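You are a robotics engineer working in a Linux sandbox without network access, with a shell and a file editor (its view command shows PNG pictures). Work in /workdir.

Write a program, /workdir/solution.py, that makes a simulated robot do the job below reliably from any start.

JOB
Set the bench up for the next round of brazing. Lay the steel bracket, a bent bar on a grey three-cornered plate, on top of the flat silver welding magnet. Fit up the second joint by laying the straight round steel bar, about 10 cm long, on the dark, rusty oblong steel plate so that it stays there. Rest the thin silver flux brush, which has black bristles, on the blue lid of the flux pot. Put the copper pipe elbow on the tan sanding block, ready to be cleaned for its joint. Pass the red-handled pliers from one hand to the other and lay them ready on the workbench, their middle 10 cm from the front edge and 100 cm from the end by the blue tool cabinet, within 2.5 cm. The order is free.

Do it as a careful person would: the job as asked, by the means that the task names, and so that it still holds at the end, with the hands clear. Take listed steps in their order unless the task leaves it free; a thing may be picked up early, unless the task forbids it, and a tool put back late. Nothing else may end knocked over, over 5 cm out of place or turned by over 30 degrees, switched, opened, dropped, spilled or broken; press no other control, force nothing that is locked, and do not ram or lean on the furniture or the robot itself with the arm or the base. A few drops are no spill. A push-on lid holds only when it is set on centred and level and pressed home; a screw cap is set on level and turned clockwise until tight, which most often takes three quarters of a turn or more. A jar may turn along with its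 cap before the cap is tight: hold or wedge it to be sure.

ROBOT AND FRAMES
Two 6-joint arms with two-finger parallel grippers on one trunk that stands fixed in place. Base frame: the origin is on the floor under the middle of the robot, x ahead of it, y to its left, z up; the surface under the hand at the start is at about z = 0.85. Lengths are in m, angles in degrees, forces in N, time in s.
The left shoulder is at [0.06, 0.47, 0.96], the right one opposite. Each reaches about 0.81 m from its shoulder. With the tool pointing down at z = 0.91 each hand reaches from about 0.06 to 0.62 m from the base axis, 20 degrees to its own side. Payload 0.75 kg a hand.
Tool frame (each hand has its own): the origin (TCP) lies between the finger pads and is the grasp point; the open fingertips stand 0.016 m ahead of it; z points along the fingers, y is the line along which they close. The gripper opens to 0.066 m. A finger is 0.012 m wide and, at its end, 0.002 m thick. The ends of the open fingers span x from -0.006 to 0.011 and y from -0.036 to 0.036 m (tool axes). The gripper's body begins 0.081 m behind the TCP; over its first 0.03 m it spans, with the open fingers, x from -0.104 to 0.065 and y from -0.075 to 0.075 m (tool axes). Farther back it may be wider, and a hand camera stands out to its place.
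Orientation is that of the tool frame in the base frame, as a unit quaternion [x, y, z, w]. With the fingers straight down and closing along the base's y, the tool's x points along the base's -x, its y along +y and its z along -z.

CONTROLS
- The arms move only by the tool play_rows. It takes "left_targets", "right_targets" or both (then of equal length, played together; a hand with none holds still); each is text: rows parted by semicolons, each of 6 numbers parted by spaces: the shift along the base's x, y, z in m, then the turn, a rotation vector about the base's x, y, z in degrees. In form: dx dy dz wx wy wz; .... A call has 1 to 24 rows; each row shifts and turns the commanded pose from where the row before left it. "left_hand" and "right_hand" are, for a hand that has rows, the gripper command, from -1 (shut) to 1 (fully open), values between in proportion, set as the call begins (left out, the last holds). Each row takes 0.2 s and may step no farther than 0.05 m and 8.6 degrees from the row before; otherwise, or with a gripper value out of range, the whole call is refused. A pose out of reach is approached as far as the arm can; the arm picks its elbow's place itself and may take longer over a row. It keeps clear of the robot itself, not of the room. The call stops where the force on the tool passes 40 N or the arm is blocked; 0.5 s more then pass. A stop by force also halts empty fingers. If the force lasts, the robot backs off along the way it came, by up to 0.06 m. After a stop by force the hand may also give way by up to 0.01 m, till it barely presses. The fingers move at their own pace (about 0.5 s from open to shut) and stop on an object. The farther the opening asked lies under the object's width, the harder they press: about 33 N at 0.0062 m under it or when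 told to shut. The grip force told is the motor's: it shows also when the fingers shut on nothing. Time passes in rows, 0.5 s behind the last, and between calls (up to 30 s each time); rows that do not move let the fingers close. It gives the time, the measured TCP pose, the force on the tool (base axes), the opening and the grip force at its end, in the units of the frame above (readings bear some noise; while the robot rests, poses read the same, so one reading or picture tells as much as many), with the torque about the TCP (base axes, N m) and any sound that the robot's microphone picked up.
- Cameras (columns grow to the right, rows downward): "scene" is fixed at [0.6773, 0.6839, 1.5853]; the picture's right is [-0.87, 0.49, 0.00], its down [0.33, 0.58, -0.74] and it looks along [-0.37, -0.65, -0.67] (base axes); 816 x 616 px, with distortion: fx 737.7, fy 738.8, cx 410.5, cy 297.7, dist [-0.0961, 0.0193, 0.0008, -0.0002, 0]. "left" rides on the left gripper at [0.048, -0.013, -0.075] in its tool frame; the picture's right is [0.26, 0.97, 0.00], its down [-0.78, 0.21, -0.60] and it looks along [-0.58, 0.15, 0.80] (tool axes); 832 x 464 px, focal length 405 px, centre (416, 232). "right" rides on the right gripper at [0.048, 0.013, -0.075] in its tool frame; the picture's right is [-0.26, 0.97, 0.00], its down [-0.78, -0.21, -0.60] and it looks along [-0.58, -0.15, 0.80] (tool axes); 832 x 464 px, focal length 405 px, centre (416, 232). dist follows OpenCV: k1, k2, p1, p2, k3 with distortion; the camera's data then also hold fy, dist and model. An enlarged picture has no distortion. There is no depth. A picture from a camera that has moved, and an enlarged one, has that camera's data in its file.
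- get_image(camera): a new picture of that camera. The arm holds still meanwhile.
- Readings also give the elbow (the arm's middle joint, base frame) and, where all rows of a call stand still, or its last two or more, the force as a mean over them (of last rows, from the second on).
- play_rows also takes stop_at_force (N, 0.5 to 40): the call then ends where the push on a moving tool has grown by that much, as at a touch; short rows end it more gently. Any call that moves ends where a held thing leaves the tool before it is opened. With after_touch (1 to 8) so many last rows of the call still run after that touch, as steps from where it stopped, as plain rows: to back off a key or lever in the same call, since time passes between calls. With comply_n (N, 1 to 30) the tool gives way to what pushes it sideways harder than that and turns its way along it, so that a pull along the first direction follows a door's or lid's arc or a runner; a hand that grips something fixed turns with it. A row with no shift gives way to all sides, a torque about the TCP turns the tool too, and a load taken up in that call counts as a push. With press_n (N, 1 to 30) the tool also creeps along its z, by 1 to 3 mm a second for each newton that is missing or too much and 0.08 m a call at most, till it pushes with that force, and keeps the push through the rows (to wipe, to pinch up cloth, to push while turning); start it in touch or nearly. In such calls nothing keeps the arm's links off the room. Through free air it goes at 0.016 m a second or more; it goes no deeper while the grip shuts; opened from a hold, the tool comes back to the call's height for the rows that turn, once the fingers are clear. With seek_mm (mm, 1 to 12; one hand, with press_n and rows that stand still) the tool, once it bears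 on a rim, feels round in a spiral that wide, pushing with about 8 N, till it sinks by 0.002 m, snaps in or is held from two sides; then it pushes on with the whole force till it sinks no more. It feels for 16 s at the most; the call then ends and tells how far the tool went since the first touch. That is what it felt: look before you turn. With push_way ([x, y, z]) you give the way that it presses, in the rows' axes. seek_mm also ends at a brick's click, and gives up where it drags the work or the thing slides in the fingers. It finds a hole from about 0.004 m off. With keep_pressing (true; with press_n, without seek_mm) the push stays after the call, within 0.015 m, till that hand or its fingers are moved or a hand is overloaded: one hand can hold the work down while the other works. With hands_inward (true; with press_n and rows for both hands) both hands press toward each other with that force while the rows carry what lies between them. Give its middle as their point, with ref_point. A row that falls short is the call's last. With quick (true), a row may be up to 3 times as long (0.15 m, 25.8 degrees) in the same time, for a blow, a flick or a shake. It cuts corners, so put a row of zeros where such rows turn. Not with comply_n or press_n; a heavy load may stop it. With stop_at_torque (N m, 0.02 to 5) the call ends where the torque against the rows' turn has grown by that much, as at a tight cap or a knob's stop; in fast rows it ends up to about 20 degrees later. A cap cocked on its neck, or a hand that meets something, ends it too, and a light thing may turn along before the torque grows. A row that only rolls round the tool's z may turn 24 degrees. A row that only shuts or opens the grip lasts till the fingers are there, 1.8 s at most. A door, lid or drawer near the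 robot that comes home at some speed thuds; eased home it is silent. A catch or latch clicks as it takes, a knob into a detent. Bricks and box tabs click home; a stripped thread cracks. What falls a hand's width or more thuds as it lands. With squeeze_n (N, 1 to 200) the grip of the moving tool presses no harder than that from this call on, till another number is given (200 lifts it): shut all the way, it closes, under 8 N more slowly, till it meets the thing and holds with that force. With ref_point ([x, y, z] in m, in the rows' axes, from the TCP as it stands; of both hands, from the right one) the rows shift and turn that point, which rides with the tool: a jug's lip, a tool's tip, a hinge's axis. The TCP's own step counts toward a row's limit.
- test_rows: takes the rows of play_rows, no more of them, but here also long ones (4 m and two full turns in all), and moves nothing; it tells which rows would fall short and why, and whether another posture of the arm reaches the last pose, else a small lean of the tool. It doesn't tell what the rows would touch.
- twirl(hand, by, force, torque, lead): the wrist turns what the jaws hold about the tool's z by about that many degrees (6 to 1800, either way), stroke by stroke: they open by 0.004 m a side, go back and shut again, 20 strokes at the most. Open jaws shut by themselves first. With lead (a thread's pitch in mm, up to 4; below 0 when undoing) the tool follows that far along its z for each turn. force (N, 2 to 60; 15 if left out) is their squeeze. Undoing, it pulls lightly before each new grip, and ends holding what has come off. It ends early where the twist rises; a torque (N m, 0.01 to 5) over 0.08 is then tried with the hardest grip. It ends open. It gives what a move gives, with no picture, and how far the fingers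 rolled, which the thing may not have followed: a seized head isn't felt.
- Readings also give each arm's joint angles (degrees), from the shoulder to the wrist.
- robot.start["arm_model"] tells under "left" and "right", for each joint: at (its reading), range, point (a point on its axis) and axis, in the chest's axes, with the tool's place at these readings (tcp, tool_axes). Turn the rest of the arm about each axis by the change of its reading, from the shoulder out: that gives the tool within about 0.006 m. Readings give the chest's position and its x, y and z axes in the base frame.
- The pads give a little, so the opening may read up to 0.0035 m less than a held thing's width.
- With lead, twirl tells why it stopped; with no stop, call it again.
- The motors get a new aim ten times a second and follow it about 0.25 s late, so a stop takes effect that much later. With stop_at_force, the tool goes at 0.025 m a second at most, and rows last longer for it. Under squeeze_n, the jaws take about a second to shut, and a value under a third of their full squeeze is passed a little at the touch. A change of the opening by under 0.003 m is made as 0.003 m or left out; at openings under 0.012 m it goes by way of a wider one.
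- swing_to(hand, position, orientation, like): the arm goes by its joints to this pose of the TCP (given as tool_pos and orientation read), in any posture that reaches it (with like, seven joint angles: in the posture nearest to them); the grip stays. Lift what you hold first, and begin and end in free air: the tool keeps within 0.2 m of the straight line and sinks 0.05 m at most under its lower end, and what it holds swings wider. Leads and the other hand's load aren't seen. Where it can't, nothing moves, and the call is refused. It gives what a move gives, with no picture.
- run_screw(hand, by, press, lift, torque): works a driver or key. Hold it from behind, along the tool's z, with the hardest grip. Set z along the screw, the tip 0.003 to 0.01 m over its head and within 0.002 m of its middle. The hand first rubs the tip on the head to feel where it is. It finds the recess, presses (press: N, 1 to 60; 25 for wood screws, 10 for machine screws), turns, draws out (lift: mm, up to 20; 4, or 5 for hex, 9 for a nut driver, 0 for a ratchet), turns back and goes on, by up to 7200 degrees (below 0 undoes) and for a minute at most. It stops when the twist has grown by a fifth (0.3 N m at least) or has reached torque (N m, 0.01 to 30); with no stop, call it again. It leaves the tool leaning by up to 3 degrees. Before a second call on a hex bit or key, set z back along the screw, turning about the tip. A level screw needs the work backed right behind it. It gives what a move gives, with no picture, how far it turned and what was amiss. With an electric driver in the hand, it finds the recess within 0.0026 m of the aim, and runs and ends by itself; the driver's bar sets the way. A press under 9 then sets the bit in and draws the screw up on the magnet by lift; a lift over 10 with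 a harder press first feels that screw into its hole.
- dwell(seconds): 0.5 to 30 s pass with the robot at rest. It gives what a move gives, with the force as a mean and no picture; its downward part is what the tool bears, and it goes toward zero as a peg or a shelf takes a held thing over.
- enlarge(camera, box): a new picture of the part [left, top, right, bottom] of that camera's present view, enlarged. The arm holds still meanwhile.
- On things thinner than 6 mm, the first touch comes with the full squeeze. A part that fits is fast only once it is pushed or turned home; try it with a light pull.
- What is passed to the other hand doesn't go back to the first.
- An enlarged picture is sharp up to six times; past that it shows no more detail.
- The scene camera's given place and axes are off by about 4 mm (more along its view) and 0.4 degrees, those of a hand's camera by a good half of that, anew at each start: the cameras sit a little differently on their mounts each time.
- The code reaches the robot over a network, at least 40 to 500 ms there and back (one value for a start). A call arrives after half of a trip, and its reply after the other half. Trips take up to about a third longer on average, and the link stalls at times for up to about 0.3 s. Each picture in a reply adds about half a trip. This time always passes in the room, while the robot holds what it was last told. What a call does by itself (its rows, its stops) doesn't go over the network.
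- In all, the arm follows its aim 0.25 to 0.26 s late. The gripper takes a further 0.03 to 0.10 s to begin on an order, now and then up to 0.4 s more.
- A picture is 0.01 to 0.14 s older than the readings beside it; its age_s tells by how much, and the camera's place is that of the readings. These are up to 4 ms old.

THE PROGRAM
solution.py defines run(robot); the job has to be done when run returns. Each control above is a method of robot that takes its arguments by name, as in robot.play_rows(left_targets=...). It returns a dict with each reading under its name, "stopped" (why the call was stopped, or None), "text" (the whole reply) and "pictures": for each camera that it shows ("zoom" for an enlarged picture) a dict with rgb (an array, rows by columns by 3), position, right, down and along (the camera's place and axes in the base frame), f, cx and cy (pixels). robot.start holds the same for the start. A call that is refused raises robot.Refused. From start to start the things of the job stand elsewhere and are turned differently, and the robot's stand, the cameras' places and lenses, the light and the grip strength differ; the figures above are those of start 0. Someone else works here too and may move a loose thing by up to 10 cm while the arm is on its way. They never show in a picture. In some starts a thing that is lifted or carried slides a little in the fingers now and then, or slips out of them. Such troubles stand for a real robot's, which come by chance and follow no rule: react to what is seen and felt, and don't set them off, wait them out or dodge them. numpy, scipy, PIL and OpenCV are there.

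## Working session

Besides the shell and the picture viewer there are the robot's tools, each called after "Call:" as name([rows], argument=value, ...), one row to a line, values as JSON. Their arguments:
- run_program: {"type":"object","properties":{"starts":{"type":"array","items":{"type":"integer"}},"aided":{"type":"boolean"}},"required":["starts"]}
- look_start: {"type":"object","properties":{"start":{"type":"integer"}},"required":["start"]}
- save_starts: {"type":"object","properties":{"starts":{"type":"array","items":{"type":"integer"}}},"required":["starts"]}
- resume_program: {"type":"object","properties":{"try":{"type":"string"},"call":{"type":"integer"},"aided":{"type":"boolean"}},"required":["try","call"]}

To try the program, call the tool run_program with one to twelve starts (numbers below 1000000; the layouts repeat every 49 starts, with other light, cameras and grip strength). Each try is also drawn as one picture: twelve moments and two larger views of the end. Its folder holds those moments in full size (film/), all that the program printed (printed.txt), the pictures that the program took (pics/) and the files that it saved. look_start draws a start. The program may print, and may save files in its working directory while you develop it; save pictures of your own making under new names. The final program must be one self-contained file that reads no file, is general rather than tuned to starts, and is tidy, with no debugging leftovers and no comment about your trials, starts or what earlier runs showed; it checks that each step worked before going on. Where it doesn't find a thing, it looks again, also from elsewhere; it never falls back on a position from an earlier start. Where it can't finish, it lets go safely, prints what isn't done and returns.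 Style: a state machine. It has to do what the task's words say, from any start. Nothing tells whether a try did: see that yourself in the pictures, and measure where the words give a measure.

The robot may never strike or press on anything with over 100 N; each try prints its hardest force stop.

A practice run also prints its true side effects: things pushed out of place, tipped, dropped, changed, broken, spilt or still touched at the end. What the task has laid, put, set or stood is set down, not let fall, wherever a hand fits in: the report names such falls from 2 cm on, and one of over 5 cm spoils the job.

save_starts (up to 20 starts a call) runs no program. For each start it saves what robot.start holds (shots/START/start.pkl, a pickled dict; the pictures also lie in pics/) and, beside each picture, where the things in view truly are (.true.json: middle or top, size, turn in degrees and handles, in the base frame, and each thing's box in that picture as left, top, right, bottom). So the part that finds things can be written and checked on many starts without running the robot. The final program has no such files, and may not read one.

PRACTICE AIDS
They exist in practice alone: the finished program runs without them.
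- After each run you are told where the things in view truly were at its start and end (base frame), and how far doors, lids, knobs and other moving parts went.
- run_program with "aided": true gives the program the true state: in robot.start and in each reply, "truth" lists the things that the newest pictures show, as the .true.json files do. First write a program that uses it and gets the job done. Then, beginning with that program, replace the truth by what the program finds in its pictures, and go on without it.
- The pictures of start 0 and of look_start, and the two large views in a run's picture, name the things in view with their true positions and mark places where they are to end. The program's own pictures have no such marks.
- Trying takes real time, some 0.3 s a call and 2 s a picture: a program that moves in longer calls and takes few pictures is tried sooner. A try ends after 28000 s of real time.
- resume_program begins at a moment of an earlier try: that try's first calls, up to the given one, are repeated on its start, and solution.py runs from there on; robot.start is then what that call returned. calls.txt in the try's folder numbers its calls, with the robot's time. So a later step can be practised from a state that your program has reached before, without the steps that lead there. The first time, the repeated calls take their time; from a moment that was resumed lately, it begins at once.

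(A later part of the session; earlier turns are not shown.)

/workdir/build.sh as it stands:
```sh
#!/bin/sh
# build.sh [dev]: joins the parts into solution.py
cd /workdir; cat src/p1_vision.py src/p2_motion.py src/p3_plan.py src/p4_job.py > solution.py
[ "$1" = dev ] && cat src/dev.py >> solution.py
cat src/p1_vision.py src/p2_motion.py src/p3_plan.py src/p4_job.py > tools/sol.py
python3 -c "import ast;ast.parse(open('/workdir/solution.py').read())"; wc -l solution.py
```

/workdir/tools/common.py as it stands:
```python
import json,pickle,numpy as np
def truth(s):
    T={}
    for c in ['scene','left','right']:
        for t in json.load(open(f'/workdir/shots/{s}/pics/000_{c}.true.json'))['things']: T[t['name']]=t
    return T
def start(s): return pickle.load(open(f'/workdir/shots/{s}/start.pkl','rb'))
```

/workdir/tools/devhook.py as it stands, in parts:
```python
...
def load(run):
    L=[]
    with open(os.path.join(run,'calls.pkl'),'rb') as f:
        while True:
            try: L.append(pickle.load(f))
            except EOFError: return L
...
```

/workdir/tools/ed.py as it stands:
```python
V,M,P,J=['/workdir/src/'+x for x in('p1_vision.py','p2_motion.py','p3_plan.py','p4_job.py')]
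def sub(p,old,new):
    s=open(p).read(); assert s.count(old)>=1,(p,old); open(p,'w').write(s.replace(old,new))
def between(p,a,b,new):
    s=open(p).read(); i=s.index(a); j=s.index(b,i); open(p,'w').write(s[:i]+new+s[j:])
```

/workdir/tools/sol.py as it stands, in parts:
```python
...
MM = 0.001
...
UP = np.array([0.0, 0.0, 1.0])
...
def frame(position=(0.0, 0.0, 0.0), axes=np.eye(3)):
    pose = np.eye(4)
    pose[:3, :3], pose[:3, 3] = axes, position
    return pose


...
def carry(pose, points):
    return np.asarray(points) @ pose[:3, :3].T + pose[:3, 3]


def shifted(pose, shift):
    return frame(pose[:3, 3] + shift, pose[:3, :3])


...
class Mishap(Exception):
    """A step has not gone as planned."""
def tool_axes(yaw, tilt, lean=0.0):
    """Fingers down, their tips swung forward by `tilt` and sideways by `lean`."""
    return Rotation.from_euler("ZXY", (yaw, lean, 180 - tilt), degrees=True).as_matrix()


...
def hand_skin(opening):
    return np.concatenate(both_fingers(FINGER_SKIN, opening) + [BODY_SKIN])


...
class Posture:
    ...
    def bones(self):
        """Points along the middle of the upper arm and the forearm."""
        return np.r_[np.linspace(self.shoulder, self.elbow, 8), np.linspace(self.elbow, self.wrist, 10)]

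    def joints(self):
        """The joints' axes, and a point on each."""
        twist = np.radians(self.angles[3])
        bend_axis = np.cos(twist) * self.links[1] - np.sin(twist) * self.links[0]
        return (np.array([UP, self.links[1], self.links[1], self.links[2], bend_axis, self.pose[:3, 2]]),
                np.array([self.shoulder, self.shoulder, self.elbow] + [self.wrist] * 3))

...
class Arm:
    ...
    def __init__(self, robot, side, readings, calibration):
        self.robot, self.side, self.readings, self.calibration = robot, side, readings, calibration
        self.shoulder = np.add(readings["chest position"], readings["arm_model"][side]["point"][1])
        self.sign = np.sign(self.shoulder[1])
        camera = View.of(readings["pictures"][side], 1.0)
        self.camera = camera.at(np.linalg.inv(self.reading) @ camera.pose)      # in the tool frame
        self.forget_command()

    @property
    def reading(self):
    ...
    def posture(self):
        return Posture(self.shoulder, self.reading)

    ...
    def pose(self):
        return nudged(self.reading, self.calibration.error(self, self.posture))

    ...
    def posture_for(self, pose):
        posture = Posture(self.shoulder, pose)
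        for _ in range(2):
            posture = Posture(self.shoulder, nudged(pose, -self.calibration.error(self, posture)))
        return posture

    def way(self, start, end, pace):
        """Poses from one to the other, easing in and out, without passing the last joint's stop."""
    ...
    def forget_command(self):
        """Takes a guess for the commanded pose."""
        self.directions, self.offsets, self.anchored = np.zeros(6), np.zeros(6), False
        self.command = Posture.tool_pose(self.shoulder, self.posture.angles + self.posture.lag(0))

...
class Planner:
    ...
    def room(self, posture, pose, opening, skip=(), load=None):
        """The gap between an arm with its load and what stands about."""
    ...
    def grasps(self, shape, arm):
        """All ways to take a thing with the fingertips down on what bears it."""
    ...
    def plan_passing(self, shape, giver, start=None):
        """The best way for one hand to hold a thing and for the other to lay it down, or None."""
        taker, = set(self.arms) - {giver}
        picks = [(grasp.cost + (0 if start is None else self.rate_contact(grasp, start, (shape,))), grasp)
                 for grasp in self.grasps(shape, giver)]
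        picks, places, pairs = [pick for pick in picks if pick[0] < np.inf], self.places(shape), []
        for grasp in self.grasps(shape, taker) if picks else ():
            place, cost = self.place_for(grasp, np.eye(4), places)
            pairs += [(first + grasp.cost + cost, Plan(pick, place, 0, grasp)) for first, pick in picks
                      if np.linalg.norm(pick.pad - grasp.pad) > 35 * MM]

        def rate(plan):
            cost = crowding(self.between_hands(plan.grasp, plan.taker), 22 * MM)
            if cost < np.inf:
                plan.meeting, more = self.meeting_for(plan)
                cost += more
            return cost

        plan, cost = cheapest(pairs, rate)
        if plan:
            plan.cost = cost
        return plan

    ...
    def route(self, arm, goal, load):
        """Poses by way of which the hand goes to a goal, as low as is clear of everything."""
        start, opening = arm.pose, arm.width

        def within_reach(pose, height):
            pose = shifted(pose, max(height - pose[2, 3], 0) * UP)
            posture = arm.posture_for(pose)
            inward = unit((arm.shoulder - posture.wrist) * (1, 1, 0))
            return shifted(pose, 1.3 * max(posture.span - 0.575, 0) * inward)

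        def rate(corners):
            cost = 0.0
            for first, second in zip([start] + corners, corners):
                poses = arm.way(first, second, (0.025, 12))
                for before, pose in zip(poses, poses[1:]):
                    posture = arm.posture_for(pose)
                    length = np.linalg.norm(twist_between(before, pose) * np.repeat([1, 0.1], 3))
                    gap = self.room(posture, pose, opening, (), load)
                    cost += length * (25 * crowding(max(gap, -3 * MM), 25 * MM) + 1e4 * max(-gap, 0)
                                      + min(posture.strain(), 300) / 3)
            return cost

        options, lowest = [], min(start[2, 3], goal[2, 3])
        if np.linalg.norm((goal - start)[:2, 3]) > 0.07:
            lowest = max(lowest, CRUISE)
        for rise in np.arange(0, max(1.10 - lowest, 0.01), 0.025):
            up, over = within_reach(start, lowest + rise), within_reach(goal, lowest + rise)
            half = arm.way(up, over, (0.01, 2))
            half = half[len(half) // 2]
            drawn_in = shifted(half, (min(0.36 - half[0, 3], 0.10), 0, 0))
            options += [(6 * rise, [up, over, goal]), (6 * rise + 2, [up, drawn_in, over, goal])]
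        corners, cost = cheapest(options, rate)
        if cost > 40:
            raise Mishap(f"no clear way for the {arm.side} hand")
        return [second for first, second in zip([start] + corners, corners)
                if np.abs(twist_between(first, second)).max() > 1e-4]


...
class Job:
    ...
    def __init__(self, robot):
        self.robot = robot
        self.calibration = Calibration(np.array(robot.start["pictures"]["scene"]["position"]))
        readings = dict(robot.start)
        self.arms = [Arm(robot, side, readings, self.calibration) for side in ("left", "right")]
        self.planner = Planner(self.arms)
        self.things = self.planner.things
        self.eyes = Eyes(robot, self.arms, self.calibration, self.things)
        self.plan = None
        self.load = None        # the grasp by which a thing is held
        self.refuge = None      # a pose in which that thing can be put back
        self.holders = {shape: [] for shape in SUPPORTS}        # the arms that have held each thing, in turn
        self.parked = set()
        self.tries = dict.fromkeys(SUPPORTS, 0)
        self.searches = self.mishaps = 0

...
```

```bash
cd /workdir && sed -n 330,620p src/p1_vision.py; cat tools/devhook.py
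```

```text
            best = int(np.argmax([fit[0] for fit in fits]))
            fix = self.refine(view.at(shifted(guesses[best].pose, fits[best][1])), 0)
            for level in (0, 1, 1):
                fix = self.refine(fix.view, level)
            if fix.area > 30e-4 and fix.share > 0.55:
                return fix
        return None


# ---------------------------------------------------------------------------------------------
# Shapes, in mm in the thing's own frame: the origin lies under its middle, on what bears it.

@dataclass
class Part:
    """Stretches of an outline, four probes to each, and balls (x, y, z, radius) that fill it."""
    colour: str
    points: np.ndarray
    along: np.ndarray       # a rod's direction: its outline lies beside the axis as it is seen
    outward: np.ndarray     # the fixed direction across a slab's edge or a rod's end
    inner: np.ndarray
    outer: np.ndarray
    weight: np.ndarray
    mate: np.ndarray        # how many stretches on the one lies that has to show with it
    balls: np.ndarray


def probes_along(corners, spacing):
    """Evenly spaced points and directions along a line of corners, in groups of four."""
    run = np.r_[0, np.cumsum(np.linalg.norm(np.diff(corners, axis=0), axis=1))]
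    count = 4 * max(1, round(run[-1] / (4 * spacing)))
    marks = np.linspace(0, run[-1], count + 1)
    ends = np.stack([np.interp(marks, run, axis) for axis in corners.T], -1)
    return ((ends[1:] + ends[:-1]) / 2).reshape(-1, 4, 3), unit(np.diff(ends, axis=0)).reshape(-1, 4, 3)


def rod(colour, corners, radius, ends=(), spacing=2.5, sides=(1, -1), paired=False):
    """A round bar. If its sides are paired, a stretch counts only as far as both of them show."""
    corners, radius = np.array(corners, float) * MM, radius * MM
    points, along = probes_along(corners, spacing * MM)
    ones, inner = np.ones(len(points)), radius - 2 * MM if radius > 5 * MM else 0.3 * radius
    rows = [(points, side * along, 0 * along, ones * inner, ones * (radius + 1.5 * MM), ones * spacing / 2.5,
             ones * side * len(points) * paired) for side in sides]
    for end in ends:
        outward = along[end, end] * (1 if end else -1)
        across = np.linspace(-0.4, 0.4, 4)[:, None] * radius * np.cross(UP, outward)
        rows.append(((corners[end] + across)[None], np.zeros((1, 4, 3)), np.tile(outward, (1, 4, 1)),
                     [-2.5 * MM], [2.5 * MM + 0.4 * radius], [2.0], [0]))
    axis = probes_along(corners, 2.5 * MM)[0].reshape(-1, 3)
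    return Part(colour, *(np.concatenate(column) for column in zip(*rows)),
                np.c_[axis, np.full(len(axis), radius)])


def slab(colour, corners, top, spacing=2.5):
    """A flat top with its corners given counter-clockwise."""
    corners = np.c_[corners, np.full(len(corners), top)] * MM
    points, along = probes_along(np.r_[corners, corners[:1]], spacing * MM)
    outline, count = (corners[:, :2] / MM).astype(np.float32), len(points)
    (x0, y0), (x1, y1) = outline.min(0), outline.max(0)
    inside = [(x, y, top) for x in np.arange(x0, x1, 2 * spacing) for y in np.arange(y0, y1, 2 * spacing)
              if cv2.pointPolygonTest(outline, (float(x), float(y)), False) > 0]
    filling = np.r_[points.reshape(-1, 3), np.array(inside) * MM]
    return Part(colour, points, 0 * along, np.cross(along, UP), np.full(count, -2 * MM),
                np.full(count, 2 * MM), np.ones(count), np.zeros(count), np.c_[filling, np.zeros(len(filling))])


def oblong(length, width):
    return np.array([(-1, -1), (1, -1), (1, 1), (-1, 1)]) * (length / 2, width / 2)


def circle(radius):
    angles = np.radians(np.arange(0, 360, 15))
    return radius * np.c_[np.cos(angles), np.sin(angles)]


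def at_height(z, corners):
    return [(x, y, z) for x, y in corners]


@dataclass
class Grip:
    """A place for the fingertips, the direction in which they close and the width found there."""
    point: tuple
    closing: float
    width: float
    opening: float
    cost: float = 0.0


@dataclass(eq=False)
class Shape:
    name: str
    parts: list
    top: float              # height, in m
    level: float            # height at which it is searched for, in m
    period: float = 360.0   # it looks the same after this turn
    middle: tuple = (0, 0)  # the point that is laid on, or that is laid on it
    grips: list = field(default_factory=list)
    droop: float = 0.0      # how far it may hang down, per distance from the fingers
    flare: float = 0.0      # how much wider it is taken to be per height, above 0.2 m

    def __post_init__(self):
        for key in ("points", "along", "outward", "inner", "outer", "weight", "mate", "balls"):
            setattr(self, key, np.concatenate([getattr(part, key) for part in self.parts]))
        self.mate = self.mate.astype(int) + np.arange(len(self.mate))
        self.colours = np.concatenate([[part.colour] * len(part.weight) for part in self.parts])
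        self.thin = np.concatenate([[part.mate.any()] * len(part.weight) for part in self.parts])
        self.radius = np.hypot(*self.balls[:, :2].T).max() + self.balls[:, 3].max()
        self.middle = np.r_[self.middle, 0] * MM
        self.half = round(self.radius / MM) + 60
        free = np.ones((2 * self.half + 1,) * 2, np.uint8)
        for part in self.parts:
            balls = (part.balls / MM + (self.half, self.half, 0, 0)).round().astype(np.int32)
            if not balls[:, 3].any():
                cv2.fillConvexPoly(free, cv2.convexHull(balls[:, :2].copy()), 0)
            for x, y, _, radius in balls.tolist():
                cv2.circle(free, (x, y), radius, 0, -1)
        outside, inside = (cv2.distanceTransform(mask, cv2.DIST_L2, 5) for mask in (free, 1 - free))
        self.distances = (outside - inside).T * MM

    def beside(self, pose, points):
        """How far points lie outside the thing's footprint; below 0 they lie within it."""
        local = (points - pose[:3, 3]) @ pose[:3, :2] / MM
        cells = local.round().clip(-self.half, self.half).astype(int)
        beyond = np.linalg.norm(local - cells, axis=-1) * MM
        return self.distances[cells[:, 0] + self.half, cells[:, 1] + self.half] + beyond

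    def gaps(self, pose, points):
        """How far points are from the column in which the thing lies."""
        height = points[:, 2] - pose[2, 3]
        beside = self.beside(pose, points) - self.flare * np.maximum(height - 0.2, 0)
        above = height - self.top
        return np.where(np.minimum(beside, above) > 0, np.hypot(beside, above), np.maximum(beside, above))

    def solids(self, pose):
        """Convex sets of points that cover the thing."""
        covers = []
        for part in self.parts:
            corners = (part.balls[:, None, :3] + part.balls[:, None, 3:] * STAR).reshape(-1, 3) * (1, 1, 0)
            covers.append(carry(pose, np.r_[corners, corners + self.top * UP]))
        return covers

    def evidence(self, view, poses):
        """For each pose and stretch of outline: how clearly it shows, and whether it is in view."""
        turn = poses[:, :3, :3].transpose(0, 2, 1)
        points, along, outward = (array.reshape(-1, 3) @ turn
                                  for array in (self.points, self.along, self.outward))
        points = points + poses[:, None, :3, 3]
        outward = outward + unit(np.cross(along, points - view.position))
        tones, shown = [], True
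        for offset in (self.inner, self.outer):
            tone, seen = view.sample(points + outward * np.repeat(offset, 4)[:, None])
            tones.append(tone.reshape(len(poses), -1, 4, 3).mean(2))
            shown = shown & seen.reshape(len(poses), -1, 4).all(2)
        contrast = np.linalg.norm((tones[0] - tones[1]) * (1.0, 2.5, 3.0), axis=-1)
        fill = np.zeros_like(contrast)
        for colour in set(self.colours):
            mine = self.colours == colour
            fill[:, mine] = colour_match(tones[0][:, mine], colour)
        clearness = contrast / (contrast + 0.25) * (0.2 + 0.8 * fill) + 1e-6
        return 2 / (1 / clearness + 1 / clearness[:, self.mate]), shown & shown[:, self.mate]

    def rate(self, views, poses):
        """Merit for choosing among poses, mean clearness and the share of the outline in view."""
        total, shown = 0.0, 1e-6
        for view in views:
            clearness, seen = self.evidence(view, poses)
            total, shown = total + (clearness * seen) @ self.weight, shown + seen @ self.weight
        return (total - 0.3 * shown) / self.weight.sum(), total / shown, shown / self.weight.sum()

    def fit(self, views, pose, reach, twists=None):
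        """The best pose near the given one; it may move by mixtures of the unit twists."""
        if twists is None:
            twists = np.array([[1, 0, 0, 0, 0, 0], [0, 1, 0, 0, 0, 0], [0, 0, 0, 0, 0, 1 / self.radius]])
        step = 2 * MM
        count = max(1, round(reach / step))
        while step > 0.2 * MM:
            moves = np.array(list(itertools.product(range(-count, count + 1), repeat=len(twists))))
            moves = moves[np.argsort(np.abs(moves).sum(1))] * step @ twists
            poses = np.tile(pose, (len(moves), 1, 1))
            poses[:, :3, :3] = Rotation.from_rotvec(moves[:, 3:]).as_matrix() @ pose[:3, :3]
            poses[:, :3, 3] += moves[:, :3]
            merit, clearness, share = self.rate(views, poses)
            best = merit.argmax()
            pose, count = poses[best], 1
            step *= 0.85 if best else 0.5
        return Sighting(pose, merit[best], clearness[best], share[best])

    def candidates(self, view, area, z, count):
        """Poses on a level plane at which the thing's main colour has about its outline."""
        step, part = 2 * MM, self.parts[0]
        top = view.from_above(area, step, z + self.level)
        colour = cv2.GaussianBlur(colour_match(top.tone, part.colour) * top.seen, (0, 0), 0.7)
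        mine = self.colours == part.colour
        across = (self.outward + np.cross(self.along, UP))[mine]
        inner = self.points[mine] + across * self.inner[mine, None, None]
        outer = self.points[mine] + across * (self.outer[mine, None, None] + 4 * MM)
        sides = np.sign(self.mate - np.arange(len(self.mate)))[mine]
        half = int(self.radius / step) + 6

        def fit(yaw, side):
            kernel = np.zeros((2 * half + 1,) * 2, np.float32)
            for points, sign in ((inner, 1.0), (outer[sides * side >= 0], -0.8)):
                cells = (points.reshape(-1, 3) @ spin("z", yaw).T / step).round().astype(int) + half
                np.add.at(kernel, (cells[:, 0], cells[:, 1]), sign / len(cells))
            return cv2.filter2D(colour, -1, kernel, borderType=cv2.BORDER_CONSTANT)

        yaws = np.arange(0, self.period, np.clip(np.degrees(5 * MM / self.radius), 3, 10))
        fits = [np.min([fit(yaw, side) for side in {sides.min(), sides.max()}], 0) for yaw in yaws]
        fits, places, found = np.array(fits), top.points(z + self.level), []
        while len(found) < count and fits.max() > 0.15:
            turn, row, column = np.unravel_index(fits.argmax(), fits.shape)
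            found.append(lying(*places[row, column, :2], z, yaws[turn]))
            alike = np.abs(wrap(yaws - yaws[turn], self.period)) < 25
            fits[alike, max(row - 8, 0):row + 9, max(column - 8, 0):column + 9] = 0
            fits[alike] *= self.beside(found[-1], places.reshape(-1, 3)).reshape(colour.shape) > 5 * MM
        return found

    def whole(self, views, pose):
        """Whether a thin rod shows all along and ends where it should, as far as it is in view."""
        clearness, seen = (np.concatenate(rows) for rows in zip(*(self.evidence(view, pose[None]) for view in views)))
        return not (self.thin & seen.any(0) & ((clearness * seen).max(0) < 0.25)).any()

    def search(self, views, area, z=BENCH_Z, count=8):
        """The best sighting within an area, or None."""
        sightings = [self.fit(views, pose, 4 * MM) for view in views for pose in self.candidates(view, area, z, count)]
        sightings = [sighting for sighting in sightings if z > BENCH_Z or self.whole(views, sighting.pose)]
        return max(sightings, key=lambda sighting: sighting.merit, default=None)


@dataclass
class Sighting:
    pose: np.ndarray
    merit: float
    clearness: float
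    share: float


BRACKET = Shape(
    "bracket",
    [rod("dull", at_height(6, [(-5, 43), (21.6, 35.6), (39.6, 29), (53, 20.3), (60, 11.9), (62, 4.4),
                               (59, -3.2), (51.6, -8.6), (30.6, -16), (0.6, -28), (-30, -39)]), 3.5),
     slab("dull", [(-64.5, 52.4), (-63, 25.4), (-56.4, -10.7), (-46.5, -42), (-39.3, -53.3),
                   (-23.4, -9.2), (-4, 44)], 3)],
    top=11 * MM, level=5 * MM, middle=(-6, 4),
    grips=[Grip((3, 41), 77, 7, 24), Grip((0, -29), 111.5, 7, 24, 9.0)], droop=0.8)
BAR = Shape(
    "round bar", [rod("steel", at_height(3, [(-49.5, 0), (49.5, 0)]), 3, (0, -1), 6, paired=True)],
    top=6 * MM, level=3 * MM, period=180,
    grips=[Grip((0, 0), 90, 6, 26), Grip((-18, 0), 90, 6, 26, 1.0), Grip((18, 0), 90, 6, 26, 1.0)])
BRUSH = Shape(
    "flux brush",
    [rod("steel", at_height(3.5, [(-75, 0), (53, 0)]), 3.5, (0,), 5, paired=True),
     rod("black", at_height(3.5, [(55, 0), (75, 0)]), 4.5, (-1,))],
    top=7 * MM, level=3.5 * MM, middle=(-2, 0),
    grips=[Grip((-2, 0), 90, 7, 26), Grip((-18, 0), 90, 7, 26, 1.0), Grip((14, 0), 90, 7, 26, 1.0)])
ELBOW = Shape(
    "copper elbow",
    [rod("copper", at_height(12.5, [(11.5, 24), (11.5, 3)]), 12.2, spacing=1.3),
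     rod("copper", at_height(12.5, [(-3, -11.5), (-24, -11.5)]), 12.2, spacing=1.3),
     rod("copper", at_height(12.5, [(11.5, 3), (11.3, -1), (10.5, -3.5), (7.7, -7.7), (3.5, -10.5), (1, -11.3),
                                    (-3, -11.5)]), 11, sides=(1,))],
    top=25 * MM, level=12.5 * MM, middle=(1, -1),
    grips=[Grip((11.5, 16), 0, 25, 44), Grip((-16, -11.5), 90, 25, 44)])
PLIERS = Shape(
    "pliers",
    [rod("red", at_height(8, [(-86, 20.5), (-53, 21.3), (-23, 19.2), (14, 14)]), 6.5, (0,)),
     rod("red", at_height(8, [(-86, -20.5), (-53, -21.3), (-23, -19.2), (14, -14)]), 6.5, (0,)),
     slab("steel", [(32, -11), (68, -12), (86, -6.5), (86, 6.5), (68, 12), (32, 11)], 13)],
    top=16 * MM, level=8 * MM, middle=(0, -4),
    grips=[Grip((-10, 0), 90, 50, 66), Grip((-33, 0), 90, 53, 66, 0.3), Grip((-50, 0), 90, 54, 66, 1.5),
           Grip((4, 0), 90, 47, 66), Grip((10, 0), 90, 46, 66, 0.6)])
MAGNET = Shape(
    "welding magnet",
    [slab("steel", [(-69, 48.5), (-41.4, -48.6), (-32.4, -53.4), (68.5, -45.5), (63.9, -2.1),
                    (-17.4, 53.4)], 21)],
    top=21 * MM, level=21 * MM, middle=(-3, -4))
PLATE = Shape("steel plate", [slab("steel", oblong(100, 75), 3)], top=3 * MM, level=3 * MM, period=180)
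LID = Shape("flux pot", [slab("blue", circle(36.5), 49)], top=49 * MM, level=49 * MM, period=1)
BLOCK = Shape("sanding block", [slab("tan", oblong(109, 61), 30)], top=30 * MM, level=30 * MM, period=180)
BRICK = Shape("fire brick", [slab("pale", oblong(230, 114), 64, 4)], top=66 * MM, level=64 * MM, period=180)
TORCH = Shape(
    "gas torch",
    [slab("orange", circle(36), 2, 5), rod("orange", [(0, 0, 5), (0, 0, 45)], 36.5),
     rod("orange", [(0, 0, 160), (0, 0, 225)], 36.5)],
    top=0.48, level=20 * MM, period=1, flare=0.35)
"""Dev only: records the calls, logs the program's inner steps, replays a recorded try."""
import pickle, time, os, traceback, numpy as np, cv2
class Recorder:
    def __init__(s, robot):
        s._r=robot; s.start=robot.start; s.Refused=robot.Refused; s.n=0; s.t=0; s.truth={}
        s._f=open('calls.pkl','wb'); pickle.dump(('start',{},robot.start),s._f)
        for t in robot.start.get('truth',[]): s.truth[t['name']]=t
    def __getattr__(s,name):
        fn=getattr(s._r,name)
        def call(**k):
            s.n+=1
            try: r=fn(**k)
            except s.Refused as e: pickle.dump((name,k,str(e)),s._f); raise
            pickle.dump((name,k,r),s._f); s._f.flush(); s.t=r.get('time',s.t)
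            for t in r.get('truth') or []: s.truth[t['name']]=t
            return r
        return call
def load(run):
    L=[]
    with open(os.path.join(run,'calls.pkl'),'rb') as f:
        while True:
            try: L.append(pickle.load(f))
            except EOFError: return L
class Done(BaseException): pass
class Replay:
    class Refused(Exception): pass
    def __init__(s,run,upto=10**9):
        s.L=load(run); s.start=s.L[0][2]; s.n=0; s.t=0; s.upto=upto; s.truth={}
    def __getattr__(s,name):
        def call(**k):
            s.n+=1
            if s.n>=min(len(s.L),s.upto) or s.L[s.n][0]!=name: raise Done(f'replay ends at {s.n}: {name}')
            r=s.L[s.n][2]
            if isinstance(r,str): raise s.Refused(r)
            s.t=r.get('time',s.t)
            for t in r.get('truth') or []: s.truth[t['name']]=t
            return r
        return call
def draw(G,view,items):
    t=view.tone; rgb=np.exp(np.dstack([t[...,0]-t[...,2]-.11,t[...,0],t[...,0]+t[...,1]+.25])+4.85)-4
    im=np.ascontiguousarray((rgb*(.55+.45*view.seen[...,None])).clip(0,255).astype(np.uint8))
    for sh,pose in items:
        p=G['carry'](pose,sh.points.reshape(-1,3)); o=(sh.outward.reshape(-1,3)@pose[:3,:3].T+G['unit'](np.cross(sh.along.reshape(-1,3)@pose[:3,:3].T,p-view.position)))
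        p=p+o*np.repeat((sh.inner+sh.outer)/2+.0007*sh.along[:,0].any(1),4)[:,None]
        for u,v in view.project(p[::2]): cv2.circle(im,(int(u),int(v)),1,(0,255,0),-1)
    return im
def instrument(G,robot,out):
    f=open(os.path.join(out,'log.txt'),'w'); os.makedirs(os.path.join(out,'fit'),exist_ok=True); t0=time.process_time()
    def log(*a): print('%d|'%robot.n,*a,file=f,flush=True)
    G['_log']=log
    mm=lambda v:' '.join('%.1f'%(x*1000) for x in v); dg=lambda v:' '.join('%.1f'%x for x in np.degrees(v))
    P=lambda p:'(%s y%.0f)'%(mm(p[:3,3]-[0,0,.85]),G['yaw_of'](p))
    def wrap(cls,name,after=None,before=None):
        if not hasattr(G[cls],name): return
        old=getattr(G[cls],name)
        def new(self,*a,**k):
            b=before(self,*a,**k) if before else None
            r=old(self,*a,**k)
            if after: after(self,r,b,*a,**k)
            return r
        new.__name__=name; setattr(G[cls],name,new)
    for st in 'map_bench survey search choose measure_bench approach pick hand_over deliver set_down inspect recover finish'.split():
        wrap('Job',st,before=lambda self,st=st:(G.__setitem__('_job',self),G.__setitem__('_state',st),log('== %s t=%.0f cpu=%.0f'%(st,robot.t,time.process_time()-t0))))
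    def desc(g):
        p=g.hold; return '%s g%d t%d l%d o%d'%(g.arm.side[0],g.shape.grips.index(g.grip),round(np.degrees(np.arctan2(-p[2,0],-p[2,2]))),round(np.degrees(np.arcsin(p[2,1]))),g.opening*1000)
    wrap('Job','plan_for',lambda s,r,b,sh:log('plan',sh.name,r and '%.1f %s > %s %s'%(r.cost,desc(r.grasp),r.taker and desc(r.taker),P(r.place))))
    wrap('Job','measure_bench',lambda s,r,b:log('goal',s.planner.goal,'scene err',(s.calibration.values[:6]).round(1)))
    wrap('Job','map_bench',lambda s,r,b:log('front',s.planner.front))
    wrap('View','edge',lambda s,r,b,*a:log(' edge',r))
    wrap('Grain','register',lambda s,r,b,v,p,d:log(' reg doubt %.1f h %.0f'%(d,(v.position[2]-.85)*1000),r and 'area %.0f share %.2f sd %s'%(r.area*1e4,r.share,mm(np.sqrt(np.diag(r.spread))[:3]))))
    wrap('Calibration','learn',lambda s,r,b,arm,c,fix:log(' learn',arm.side[0],r,'moved',mm(G['twist_between'](b,arm.pose)[:3]),'/',dg(G['twist_between'](b,arm.pose)[3:]),' left',mm((fix.view.pose@np.linalg.inv(c)@arm.reading)[:3,3]-arm.pose[:3,3])),lambda s,arm,c,fix:arm.pose)
    wrap('Arm','touch_down',lambda s,r,b,g,*a:log(' touch',s.side[0],'off',mm(s.pose[:3,3]-g[:3,3]),'/',dg(G['twist_between'](g,s.pose)[3:]),'F',s.readings[s.side+'_contact_force'],'calls',robot.n-b),lambda s,g,*a:robot.n)
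    wrap('Arm','set_opening',lambda s,r,b,o:log(' grip',s.side[0],'%.0f -> %.1f'%(o*1000,s.width*1000),s.readings[s.side+'_grasp_force']) if o==0 else None)
    cnt=[0]
    def save(eyes,sh,views,pose):
        for v in views:
            cnt[0]+=1; im=draw(G,v,[(sh,pose)] if pose is not None else [])
            cv2.imwrite(os.path.join(out,'fit','%03d_%03d_%s.jpg'%(robot.n,cnt[0],sh.name.split()[-1])),im)
    def followed(s,r,b,sh,views,*a):
        log(' follow',sh.name,'moved %.1f'%(r*1000),P(s.things[sh])); save(s,sh,views,s.things[sh])
    wrap('Eyes','follow',followed)
    wrap('Eyes','look_again',lambda s,r,b,sh,v:log('  again',sh.name,'c%.2f s%.2f d%.1f'%(r.clearness,r.share,np.linalg.norm((r.pose-s.things[sh])[:3,3])*1000)) if len(v)>1 or v[0].distortion is None or r.clearness<.55 else None)
    wrap('Shape','search',lambda s,r,b,v,area,z=.85,*a:log('  search',s.name,r and 'c%.2f s%.2f m%.2f %s'%(r.clearness,r.share,r.merit,P(r.pose))) if r and r.clearness>.4 else None)
    def fitted(s,r,b,views,pose,reach,twists=None):
        if twists is not None:
            tw=G['twist_between'](pose,r.pose); log(' inhand',s.name,'c%.2f s%.2f'%(r.clearness,r.share),mm(tw[:3]@pose[:3,:3]),'/',dg(tw[3:]@pose[:3,:3])); save(None,s,views,r.pose)
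    wrap('Shape','fit',fitted)
    vf=open(os.path.join(out,'views.pkl'),'wb')
    def keep(s,r,b,*a):
        job=G['_job']; ld=job.load
        pickle.dump(dict(n=robot.n,t00=r.tone[5,5].copy(),seen=np.packbits(r.seen>0),pose=r.pose,things={k.name:v.copy() for k,v in s.things.items()},
            load=ld and (ld.shape.name,ld.arm.side,ld.hold,ld.arm.pose),truth=dict(robot.truth),state=G.get('_state')),vf); vf.flush()
    wrap('Eyes','hand',keep); wrap('Eyes','scene',keep)
    old=G['Mishap'].__init__
    def init(self,*a): log('!! MISHAP',*a); old(self,*a)
    G['Mishap'].__init__=init
def run(G,plain,robot):
    rec=Recorder(robot); instrument(G,rec,'.')
    try: plain(rec)
    except Exception: traceback.print_exc(); G['_log'](traceback.format_exc())
    if G['_job'].planner.goal is not None: print('goal',G['_job'].planner.goal.round(4),'calls',rec.n)
if __name__=='__main__':
    import sys
    src=open(sys.argv[3] if len(sys.argv)>3 else '/workdir/tools/sol.py').read().split('# ---- dev hook')[0]
    import types; m=types.ModuleType('solx'); sys.modules['solx']=m; G=m.__dict__; exec(src,G)
    r=Replay(sys.argv[1],int(sys.argv[2]) if len(sys.argv)>2 else 10**9); os.system('rm -rf /tmp/rp; mkdir -p /tmp/rp'); instrument(G,r,'/tmp/rp')
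    try: G['run'](r)
    except Done as e: print(e)
```

```bash
cd /workdir && ls runs | tail -30; for r in runs/017*_9 runs/017*_19 runs/017*_16; do echo "#### $r"; grep -v "reg doubt\|learn\|again\|search" $r/log.txt | grep -n -B6 -A6 MISHAP | head -80; done; cat tools/t_plan.py
```

```text
011_start12
011_start2
011_start3
011_start4
011_start5
011_start6
011_start7
011_start8
012_start5
013_start5
014_start5
015_start4
016_start2
016_start20
016_start23
016_start5
016_start7
016_start8
017_start10
017_start11
017_start13
017_start14
017_start15
017_start16
017_start17
017_start18
017_start19
017_start21
017_start22
017_start9
#### runs/017*_9
#### runs/017*_19
#### runs/017*_16
import sys,time,pickle
from sol import *
from common import truth,start
NAMES={'bracket':'brazed steel bracket','round bar':'round steel bar','flux brush':'flux brush','copper elbow':'copper elbow','pliers':'pliers','welding magnet':'welding magnet','steel plate':'rusty steel plate','flux pot':'flux pot lid','sanding block':'sanding block','fire brick':'fire brick','gas torch':'gas cylinder'}
def desc(g,where):
    p=where@g.hold; return '%s g%d t%d l%d o%d'%(g.arm.side[0],g.shape.grips.index(g.grip),round(np.degrees(np.arctan2(-p[2,0],-p[2,2]))),round(np.degrees(np.arcsin(p[2,1]))),g.opening*1000)+(' x%+.1f'%g.hold[0,2] if g.shape is BRACKET else '')
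class R: pass
def job_for(s):
    r=R(); r.start=start(s); T=truth(s); w=T['workbench top']['top']; T['gas cylinder']=dict(centre=[w[0]+.07,w[1]-.4],yaw=0)
    job=Job(r); P=job.planner; P.front=w[0]-.4; P.goal=np.array([w[0]-.3,w[1]-.1,.85])
    for sh in SEARCH_ORDER:
        t=T.get(NAMES[sh.name])
        if sh is MAGNET and not t: t=dict(centre=np.add(T['welding magnet top'].get('top') or T['welding magnet top']['centre'],[.004,-.003,0]),yaw=0)
        if t: P.things[sh]=lying(*t['centre'][:2],.85,t['yaw'])
    if PLIERS in P.things: P.things[PLIERS][1,3]+=.008
    job.searches=5
    return job
def world(s):
    j=job_for(s); return j.planner,j.arms
if __name__=='__main__':
  for s in map(int,sys.argv[1:]):
    job=job_for(s); P=job.planner; line=''; t0=time.time()
    while job.choose()==job.approach:
        pl=job.plan; sh=pl.grasp.shape
        for g in (pl.grasp,pl.taker):
            if g and g.arm not in job.holders[sh]: job.holders[sh].append(g.arm)
        line+=f' | {sh.name[-4:]} {pl.cost:.1f} '+desc(pl.grasp,P.things[sh])
        if pl.taker: line+=' > '+desc(pl.taker,pl.place)+' h%.0f d%.0f'%((pl.meeting[2,3]-.85)*1000,P.between_hands(pl.grasp,pl.taker)*1000)
        P.things[sh]=pl.place
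        if job.miss(sh)>0: line+=' RELAY'
    print(s,line,'%.0fs'%(time.time()-t0),'OPEN:' if any(job.miss(sh)>0 for sh in SUPPORTS) else '',*[sh.name for sh in SUPPORTS if job.miss(sh)>0],flush=True)grep: runs/017*_9/log.txt: No such file or directory
grep: runs/017*_19/log.txt: No such file or directory
grep: runs/017*_16/log.txt: No such file or directory
```

```bash
cd /workdir && for r in runs/017_start9 runs/017_start19 runs/017_start16; do echo "#### $r"; grep -v "reg doubt\|learn\|again\|search" $r/log.txt | grep -B5 -A5 MISHAP | cut -c1-200 | head -60; done; cat tools/loads.py; cat tools/calls.py
```

```text
#### runs/017_start9
17| == choose t=34 cpu=30
17| plan bracket 4.4 r g0 t24 l0 o24 > None (482.5 -201.0 21.0 y-70)
17| == approach t=34 cpu=30
21|  follow bracket moved 1.2 (314.7 -201.7 0.0 y-60)
21| == pick t=52 cpu=31
24| !! MISHAP the bracket is not where it was
24| == recover t=56 cpu=33
26| == survey t=61 cpu=33
37| == choose t=64 cpu=39
37| plan bracket 4.4 r g0 t12 l0 o24 > None (480.2 -200.0 21.0 y-90)
37| == approach t=64 cpu=40
--
173| == pick t=247 cpu=58
176|  follow pliers moved 1.0 (485.1 -477.1 0.0 y1)
182|  touch r off 2.4 -0.1 1.7 / 0.2 -0.5 -0.0 F [20.7, -0.6, 14.0] calls 6
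184|  grip r 0 -> 47.5 32.4
185| == hand_over t=262 cpu=58
187| !! MISHAP the right arm stopped: stopped in row 9 (right hand): the held thing left the tool; the commanded pose is now the measured one
187| == recover t=266 cpu=58
187| == recover t=266 cpu=58
189| == survey t=270 cpu=58
200| == choose t=273 cpu=64
200| plan pliers 5.8 r g3 t-24 l0 o66 > l g2 t42 l0 o66 (330.1 -201.1 0.0 y-50)
--
213|  touch r off -0.6 1.4 2.0 / 0.1 0.1 -0.5 F [7.0, -1.3, 17.0] calls 6
215|  grip r 0 -> 47.9 33.4
216| == hand_over t=301 cpu=66
225|  inhand pliers c0.71 s1.72 -1.7 0.0 -0.2 / -0.0 -2.4 -0.0
232|  grip l 0 -> 54.3 33.1
235| !! MISHAP the right arm stopped: stopped in row 12 (right hand): the force on the tool passed its limit at 40 N (the readings are from after the stop); the commanded pose is now the measured one
235| == recover t=330 cpu=67
249|  touch l off -0.9 -4.8 3.7 / -0.7 -0.6 -0.7 F [2.1, -4.5, 6.4] calls 9
252| == survey t=353 cpu=67
258| == choose t=360 cpu=67
258| plan flux brush 0.8 r g0 t12 l0 o26 > None (425.8 -30.7 49.0 y65)
#### runs/017_start19
17| == choose t=35 cpu=30
17| plan bracket 5.8 r g0 t34 l0 o24 > None (554.2 -57.4 21.0 y-160)
17| == approach t=35 cpu=30
21|  follow bracket moved 2.0 (325.3 -87.2 0.0 y-142)
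21| == pick t=52 cpu=32
24| !! MISHAP the bracket is not where it was
24| == recover t=57 cpu=33
26| == survey t=63 cpu=33
35| == choose t=65 cpu=38
35| plan bracket 5.7 r g0 t34 l0 o24 > None (543.4 -63.4 21.0 y-110)
35| == approach t=65 cpu=39
--
133| == pick t=216 cpu=65
136|  follow pliers moved 1.9 (498.6 -352.7 0.0 y0)
142|  touch r off 1.0 1.5 0.8 / 0.4 -0.4 0.0 F [-3.9, 4.7, 15.2] calls 6
144|  grip r 0 -> 54.2 32.7
145| == hand_over t=231 cpu=65
147| !! MISHAP the right arm stopped: stopped in row 9 (right hand): the held thing left the tool; the commanded pose is now the measured one
147| == recover t=235 cpu=65
147| == recover t=235 cpu=65
149| == survey t=239 cpu=65
160| == choose t=244 cpu=70
160| plan copper elbow 11.2 l g1 t0 l10 o44 > None (287.0 -50.0 0.0 y-135)
--
163|  follow pliers moved 3.7 (464.2 -352.4 0.0 y-14)
163| == pick t=264 cpu=79
166|  follow pliers moved 1.6 (464.7 -353.1 0.0 y-14)
172|  touch r off -1.0 0.7 0.4 / 0.1 -0.4 -0.2 F [-6.1, 0.7, 15.4] calls 6
174|  grip r 0 -> 54.2 33.2
175| !! MISHAP the right arm stopped: stopped in row 8 (right hand): the held thing left the tool; the commanded pose is now the measured one
175| == recover t=280 cpu=80
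175| == recover t=280 cpu=80
177| == survey t=284 cpu=80
187| == choose t=288 cpu=84
187| plan copper elbow 11.2 l g1 t0 l10 o44 > None (287.0 -50.0 0.0 y-135)
--
191| == pick t=308 cpu=94
194|  follow pliers moved 0.9 (463.1 -353.9 0.0 y-16)
200|  touch r off 1.8 0.8 0.8 / 0.4 -0.1 -0.2 F [-8.3, -4.1, 4.3] calls 6
202|  grip r 0 -> 54.2 33.2
203| == hand_over t=323 cpu=94
205| !! MISHAP the right arm stopped: stopped in row 8 (right hand): the held thing left the tool; the commanded pose is now the measured one
205| == recover t=327 cpu=94
205| == recover t=327 cpu=94
207| == survey t=332 cpu=94
218| == choose t=336 cpu=99
218| plan copper elbow 11.2 l g1 t0 l10 o44 > None (287.0 -50.0 0.0 y-135)
--
230|  touch r off 0.5 -1.1 0.4 / 0.0 0.1 0.2 F [5.7, -1.0, 12.2] calls 6
232|  grip r 0 -> 48.2 33.2
233| == hand_over t=374 cpu=112
244|  inhand pliers c0.47 s1.36 14.9 -0.0 -0.7 / 0.0 -9.8 -0.0
249|  grip l 0 -> 54.1 33.1
252| !! MISHAP the right arm stopped: stopped in row 10 (right hand): the force on the tool passed its limit at 40 N (the readings are from after the stop) (hand on the other arm); the commanded pose 
252| == recover t=404 cpu=113
267|  touch l off -16.1 -6.4 3.6 / -0.1 -0.3 -1.5 F [-1.7, 7.1, 4.5] calls 8
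270| == survey t=429 cpu=113
285| == choose t=435 cpu=117
285| plan copper elbow 11.2 l g1 t0 l10 o44 > None (287.0 -0.0 0.0 y-135)
--
#### runs/017_start16
173| == hand_over t=302 cpu=60
182|  inhand pliers c0.73 s1.16 -4.9 -0.0 -0.1 / 0.0 -1.4 -0.0
185|  grip l 0 -> 54.2 27.9
188| == deliver t=332 cpu=60
192| == set_down t=335 cpu=60
193| !! MISHAP the left arm stopped: stopped in row 4 (left hand): the force on the tool passed its limit at 40 N (the readings are from after the stop); the commanded pose is now the measured one
193| == recover t=338 cpu=60
198| !! MISHAP the left arm stopped: stopped in row 2 (left hand): the force on the tool passed its limit at 40 N (the readings are from after the stop); the commanded pose is now the measured one
198| == recover t=344 cpu=61
207|  touch l off -0.1 -1.7 5.2 / -0.5 -0.1 0.1 F [2.8, -9.6, 6.6] calls 5
211| == survey t=362 cpu=61
215| == choose t=367 cpu=61
215| plan copper elbow 8.1 l g0 t24 l0 o44 > None (497.6 -26.1 30.0 y42)
"""loads.py runs...: true pose of the load against the assumed one, at each view with a load"""
import sys,pickle,numpy as np; sys.path.insert(0,'/workdir/tools')
from devhook import load
import sol
NAMES={'bracket':'brazed steel bracket','round bar':None}
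def views(run):
    with open(run+'/views.pkl','rb') as f:
        while True:
            try: yield pickle.load(f)
            except EOFError: return
KEY={'bracket':'bracket','round bar':'bar','flux brush':'brush','copper elbow':'elbow','pliers':'pliers'}
for run in sys.argv[1:]:
    L=load(run); last=None
    for v in views(run):
        if not v['load']: continue
        name,side,hold,pose=v['load']; r={}
        for c in L[:v['n']+1]:
            if isinstance(c[2],dict): r.update(c[2])
        T=[t for t in r.get('truth',[]) if KEY[name] in t['name'] and 'centre' in t and 'offcut' not in t['name']]
        if not T or (last and v['n']-last<3): continue
        last=v['n']; t=T[0]; p=pose@np.linalg.inv(hold)
        sh=[s for s in sol.SUPPORTS if s.name==name][0]
        d=(np.array(t['centre'])-sol.carry(p,[0,0,sh.top/2]))@p[:3,:3]*1000
        tilt=np.degrees(np.arctan2(-hold[2,0],-hold[2,2]))
        print(run[5:],v['n'],name,side[0],'grip(%.0f,%.0f) t%.0f'%(hold[0,3]*1e3,hold[1,3]*1e3,tilt),'F%.0f w%.1f'%(r[side+'_grasp_force'],r[side+'_width']*1e3),'tilt',t['tilt'],'dyaw %.0f'%sol.wrap(t['yaw']-sol.yaw_of(p),180),'d',d.round(0))
import sys; sys.path.insert(0,'/workdir/tools')
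from sol import *
from devhook import load
def show(run,a,b):
    L=load(run); R=dict(L[0][2]); cal=Calibration(np.zeros(3)+[0,0,2]); arms={h:Arm(None,h,R,cal) for h in('left','right')}
    cmd={h:arms[h].reading for h in arms}
    for i,(n,k,r) in enumerate(L[1:],1):
        if n=='swing_to' and not isinstance(r,str):
            R.update(r); cmd[k['hand']]=frame(k['position'],Rotation.from_quat(k['orientation']).as_matrix())
        if n!='play_rows' or isinstance(r,str):
            if a<=i<=b: print(i,n,r if isinstance(r,str) else k.get('camera'))
            continue
        h='left' if 'left_targets' in k else 'right'; rows=np.array([[float(x) for x in row.split()] for row in k[h+'_targets'].split(';')])
        p0=arms[h].reading; R.update(r); A=arms[h]
        for row in rows: cmd[h]=nudged(cmd[h],np.r_[row[:3],np.radians(row[3:])])
        if r['stopped']: cmd[h]=A.reading
        if a<=i<=b:
            f=lambda v,n=1:' '.join('%.*f'%(n,x) for x in v); pc=Posture(A.shoulder,cmd[h])
            print(i,h[0],'n%d'%len(rows),'ask',f(rows.sum(0)[:3]*1000,0),'got',f((A.reading-p0)[:3,3]*1000),'z%.1f'%((A.reading[2,3]-.85)*1000),'lag',f((cmd[h]-A.reading)[:3,3]*1000,0),'ql',f(pc.angles-A.posture.angles),'F',f(r[h+'_contact_force'],0),'sp %.3f/%.3f'%(A.posture.span,pc.span),'w%.1f'%(A.width*1000),(r['stopped'] or '')[:90])
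if __name__=='__main__':
    for i in range(2,len(sys.argv),2): show(sys.argv[1],int(sys.argv[i]),int(sys.argv[i+1]))
```

```bash
cd /workdir && cat > /tmp/e1.py <<'EOF'
import sys; sys.path.insert(0,'/workdir/tools')
from ed import *
sub(M,'''    def joints(self):
        """The joints' axes, and a point on each."""''','''    def sleeve(self):
        """Points all round the upper arm and the forearm."""
        ring = 0.045 * np.r_[np.eye(3), -np.eye(3)]
        return (self.bones()[:, None] + ring).reshape(-1, 3)

    def joints(self):
        """The joints' axes, and a point on each."""''')
sub(M,'''        self.sign = np.sign(self.shoulder[1])
''','''        self.sign, self.partner = np.sign(self.shoulder[1]), None
''')
sub(M,'''                self.forget_command()
                raise Mishap(f"the {self.side} arm stopped''','''                self.forget_command()
                self.partner.forget_command()
                raise Mishap(f"the {self.side} arm stopped''')
sub(J,'''        self.planner = Planner(self.arms)
''','''        self.arms[0].partner, self.arms[1].partner = self.arms[::-1]
        self.planner = Planner(self.arms)
''')
sub(P,'''        taker, = set(self.arms) - {giver}
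        picks =''','''        picks =''')
sub(P,'''for grasp in self.grasps(shape, taker) if picks''','''for grasp in self.grasps(shape, giver.partner) if picks''')
sub(P,'''        start, opening = arm.pose, arm.width

''','''        start, opening, partner = arm.pose, arm.width, arm.partner
        hand = hand_skin(opening)
        other = cKDTree(np.r_[carry(partner.pose, hand_skin(partner.width)), partner.posture.sleeve()])

''')
sub(P,'''                    gap = self.room(posture, pose, opening, (), load)
''','''                    apart = other.query(np.r_[carry(pose, hand), posture.sleeve()], distance_upper_bound=0.06)[0]
                    gap = min(self.room(posture, pose, opening, (), load), apart.min() - 20 * MM)
''')
sub(P,'''            drawn_in = shifted(half, (min(0.36 - half[0, 3], 0.10), 0, 0))
            options += [(6 * rise, [up, over, goal]), (6 * rise + 2, [up, drawn_in, over, goal])]
''','''            aside = (0, 0.12 * arm.sign, 0)
            detours = shifted(half, (min(0.36 - half[0, 3], 0.10), 0, 0)), shifted(up, aside), shifted(over, aside)
            options += [(6 * rise, [up, over, goal])] + [(6 * rise + 2, [up, by, over, goal]) for by in detours]
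''')
EOF
python3 /tmp/e1.py && ./build.sh dev && cat > tools/t_partner.py <<'EOF'
import sys; sys.path.insert(0,'/workdir/tools')
from sol import *
from devhook import load
class R: pass
def gaps(arm,corners):
    p=arm.partner; other=cKDTree(np.r_[carry(p.pose,hand_skin(p.width)),p.posture.sleeve()]); out=[]
    for a,b in zip([arm.pose]+corners,corners):
        out.append([round(1000*other.query(np.r_[carry(q,hand_skin(arm.width)),arm.posture_for(q).sleeve()])[0].min()) for q in arm.way(a,b,(.025,12))])
    return out
if __name__=='__main__':
  for run,n in (('runs/017_start9',234),('runs/017_start19',251)):
    L=load('/workdir/'+run); r=R(); r.start=L[0][2]; job=Job(r); rd=job.arms[0].readings
    for c in L[1:n+1]:
        if isinstance(c[2],dict): rd.update(c[2])
    arm=job.arms[1]; print(L[n+1][0],L[n+1][2]['stopped'][:40], 'L',job.arms[0].pose[:3,3].round(3),'R',arm.pose[:3,3].round(3), arm.posture.angles.round())
    goal=frame(arm.shoulder + (0.06, -0.21 * arm.sign, 0.09), tool_axes(-65 * arm.sign, 0))
    print('plain',gaps(arm,[shifted(goal,(arm.pose[2,3]-goal[2,3])*UP),goal]))
    import time;t=time.time(); c=job.planner.route(arm,goal,None); print(time.time()-t,[x[:3,3].round(2) for x in c],gaps(arm,c))
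    rd.update(L[n+1][2]); print('at stop',gaps(arm,[arm.pose]))
EOF
python3 tools/t_partner.py
```

```text
1785 solution.py
play_rows stopped in row 12 (right hand): the forc L [ 0.304 -0.149  0.904] R [ 0.353 -0.227  0.966] [ 27.   8. 102.  26.  76.  71.]
plain [[36, 29, 16, 5, 2, 2, 9, 6, 5, 26, 48, 55], [55, 62, 77, 84, 92, 96]]
0.3423137664794922 [array([ 0.35, -0.23,  1.02]), array([ 0.35, -0.35,  1.02]), array([ 0.12, -0.26,  1.05])] [[36, 41, 55, 52], [52, 60, 79, 97, 116, 135, 146], [146, 136, 110, 89, 79, 72, 59, 63, 56, 45, 61, 80, 96]]
at stop [[3, 3]]
play_rows stopped in row 10 (right hand): the forc L [ 0.25 -0.09  0.92] R [ 0.348 -0.113  0.965] [39. 32. 68. 30. 98. 55.]
plain [[58, 49, 25, 6, 5, 2, 0, 3, 2, 4, 7, 35, 41], [41, 48, 50, 53, 60, 67]]
0.5215413570404053 [array([ 0.35, -0.11,  1.07]), array([ 0.35, -0.23,  1.07]), array([ 0.12, -0.26,  1.07]), array([ 0.12, -0.26,  1.05])] [[58, 58, 64, 71, 65, 58, 57], [57, 61, 64, 73, 83, 93, 100], [100, 91, 74, 64, 60, 54, 44, 57, 50, 50, 67, 77], [77, 67]]
at stop [[3, 3]]
```

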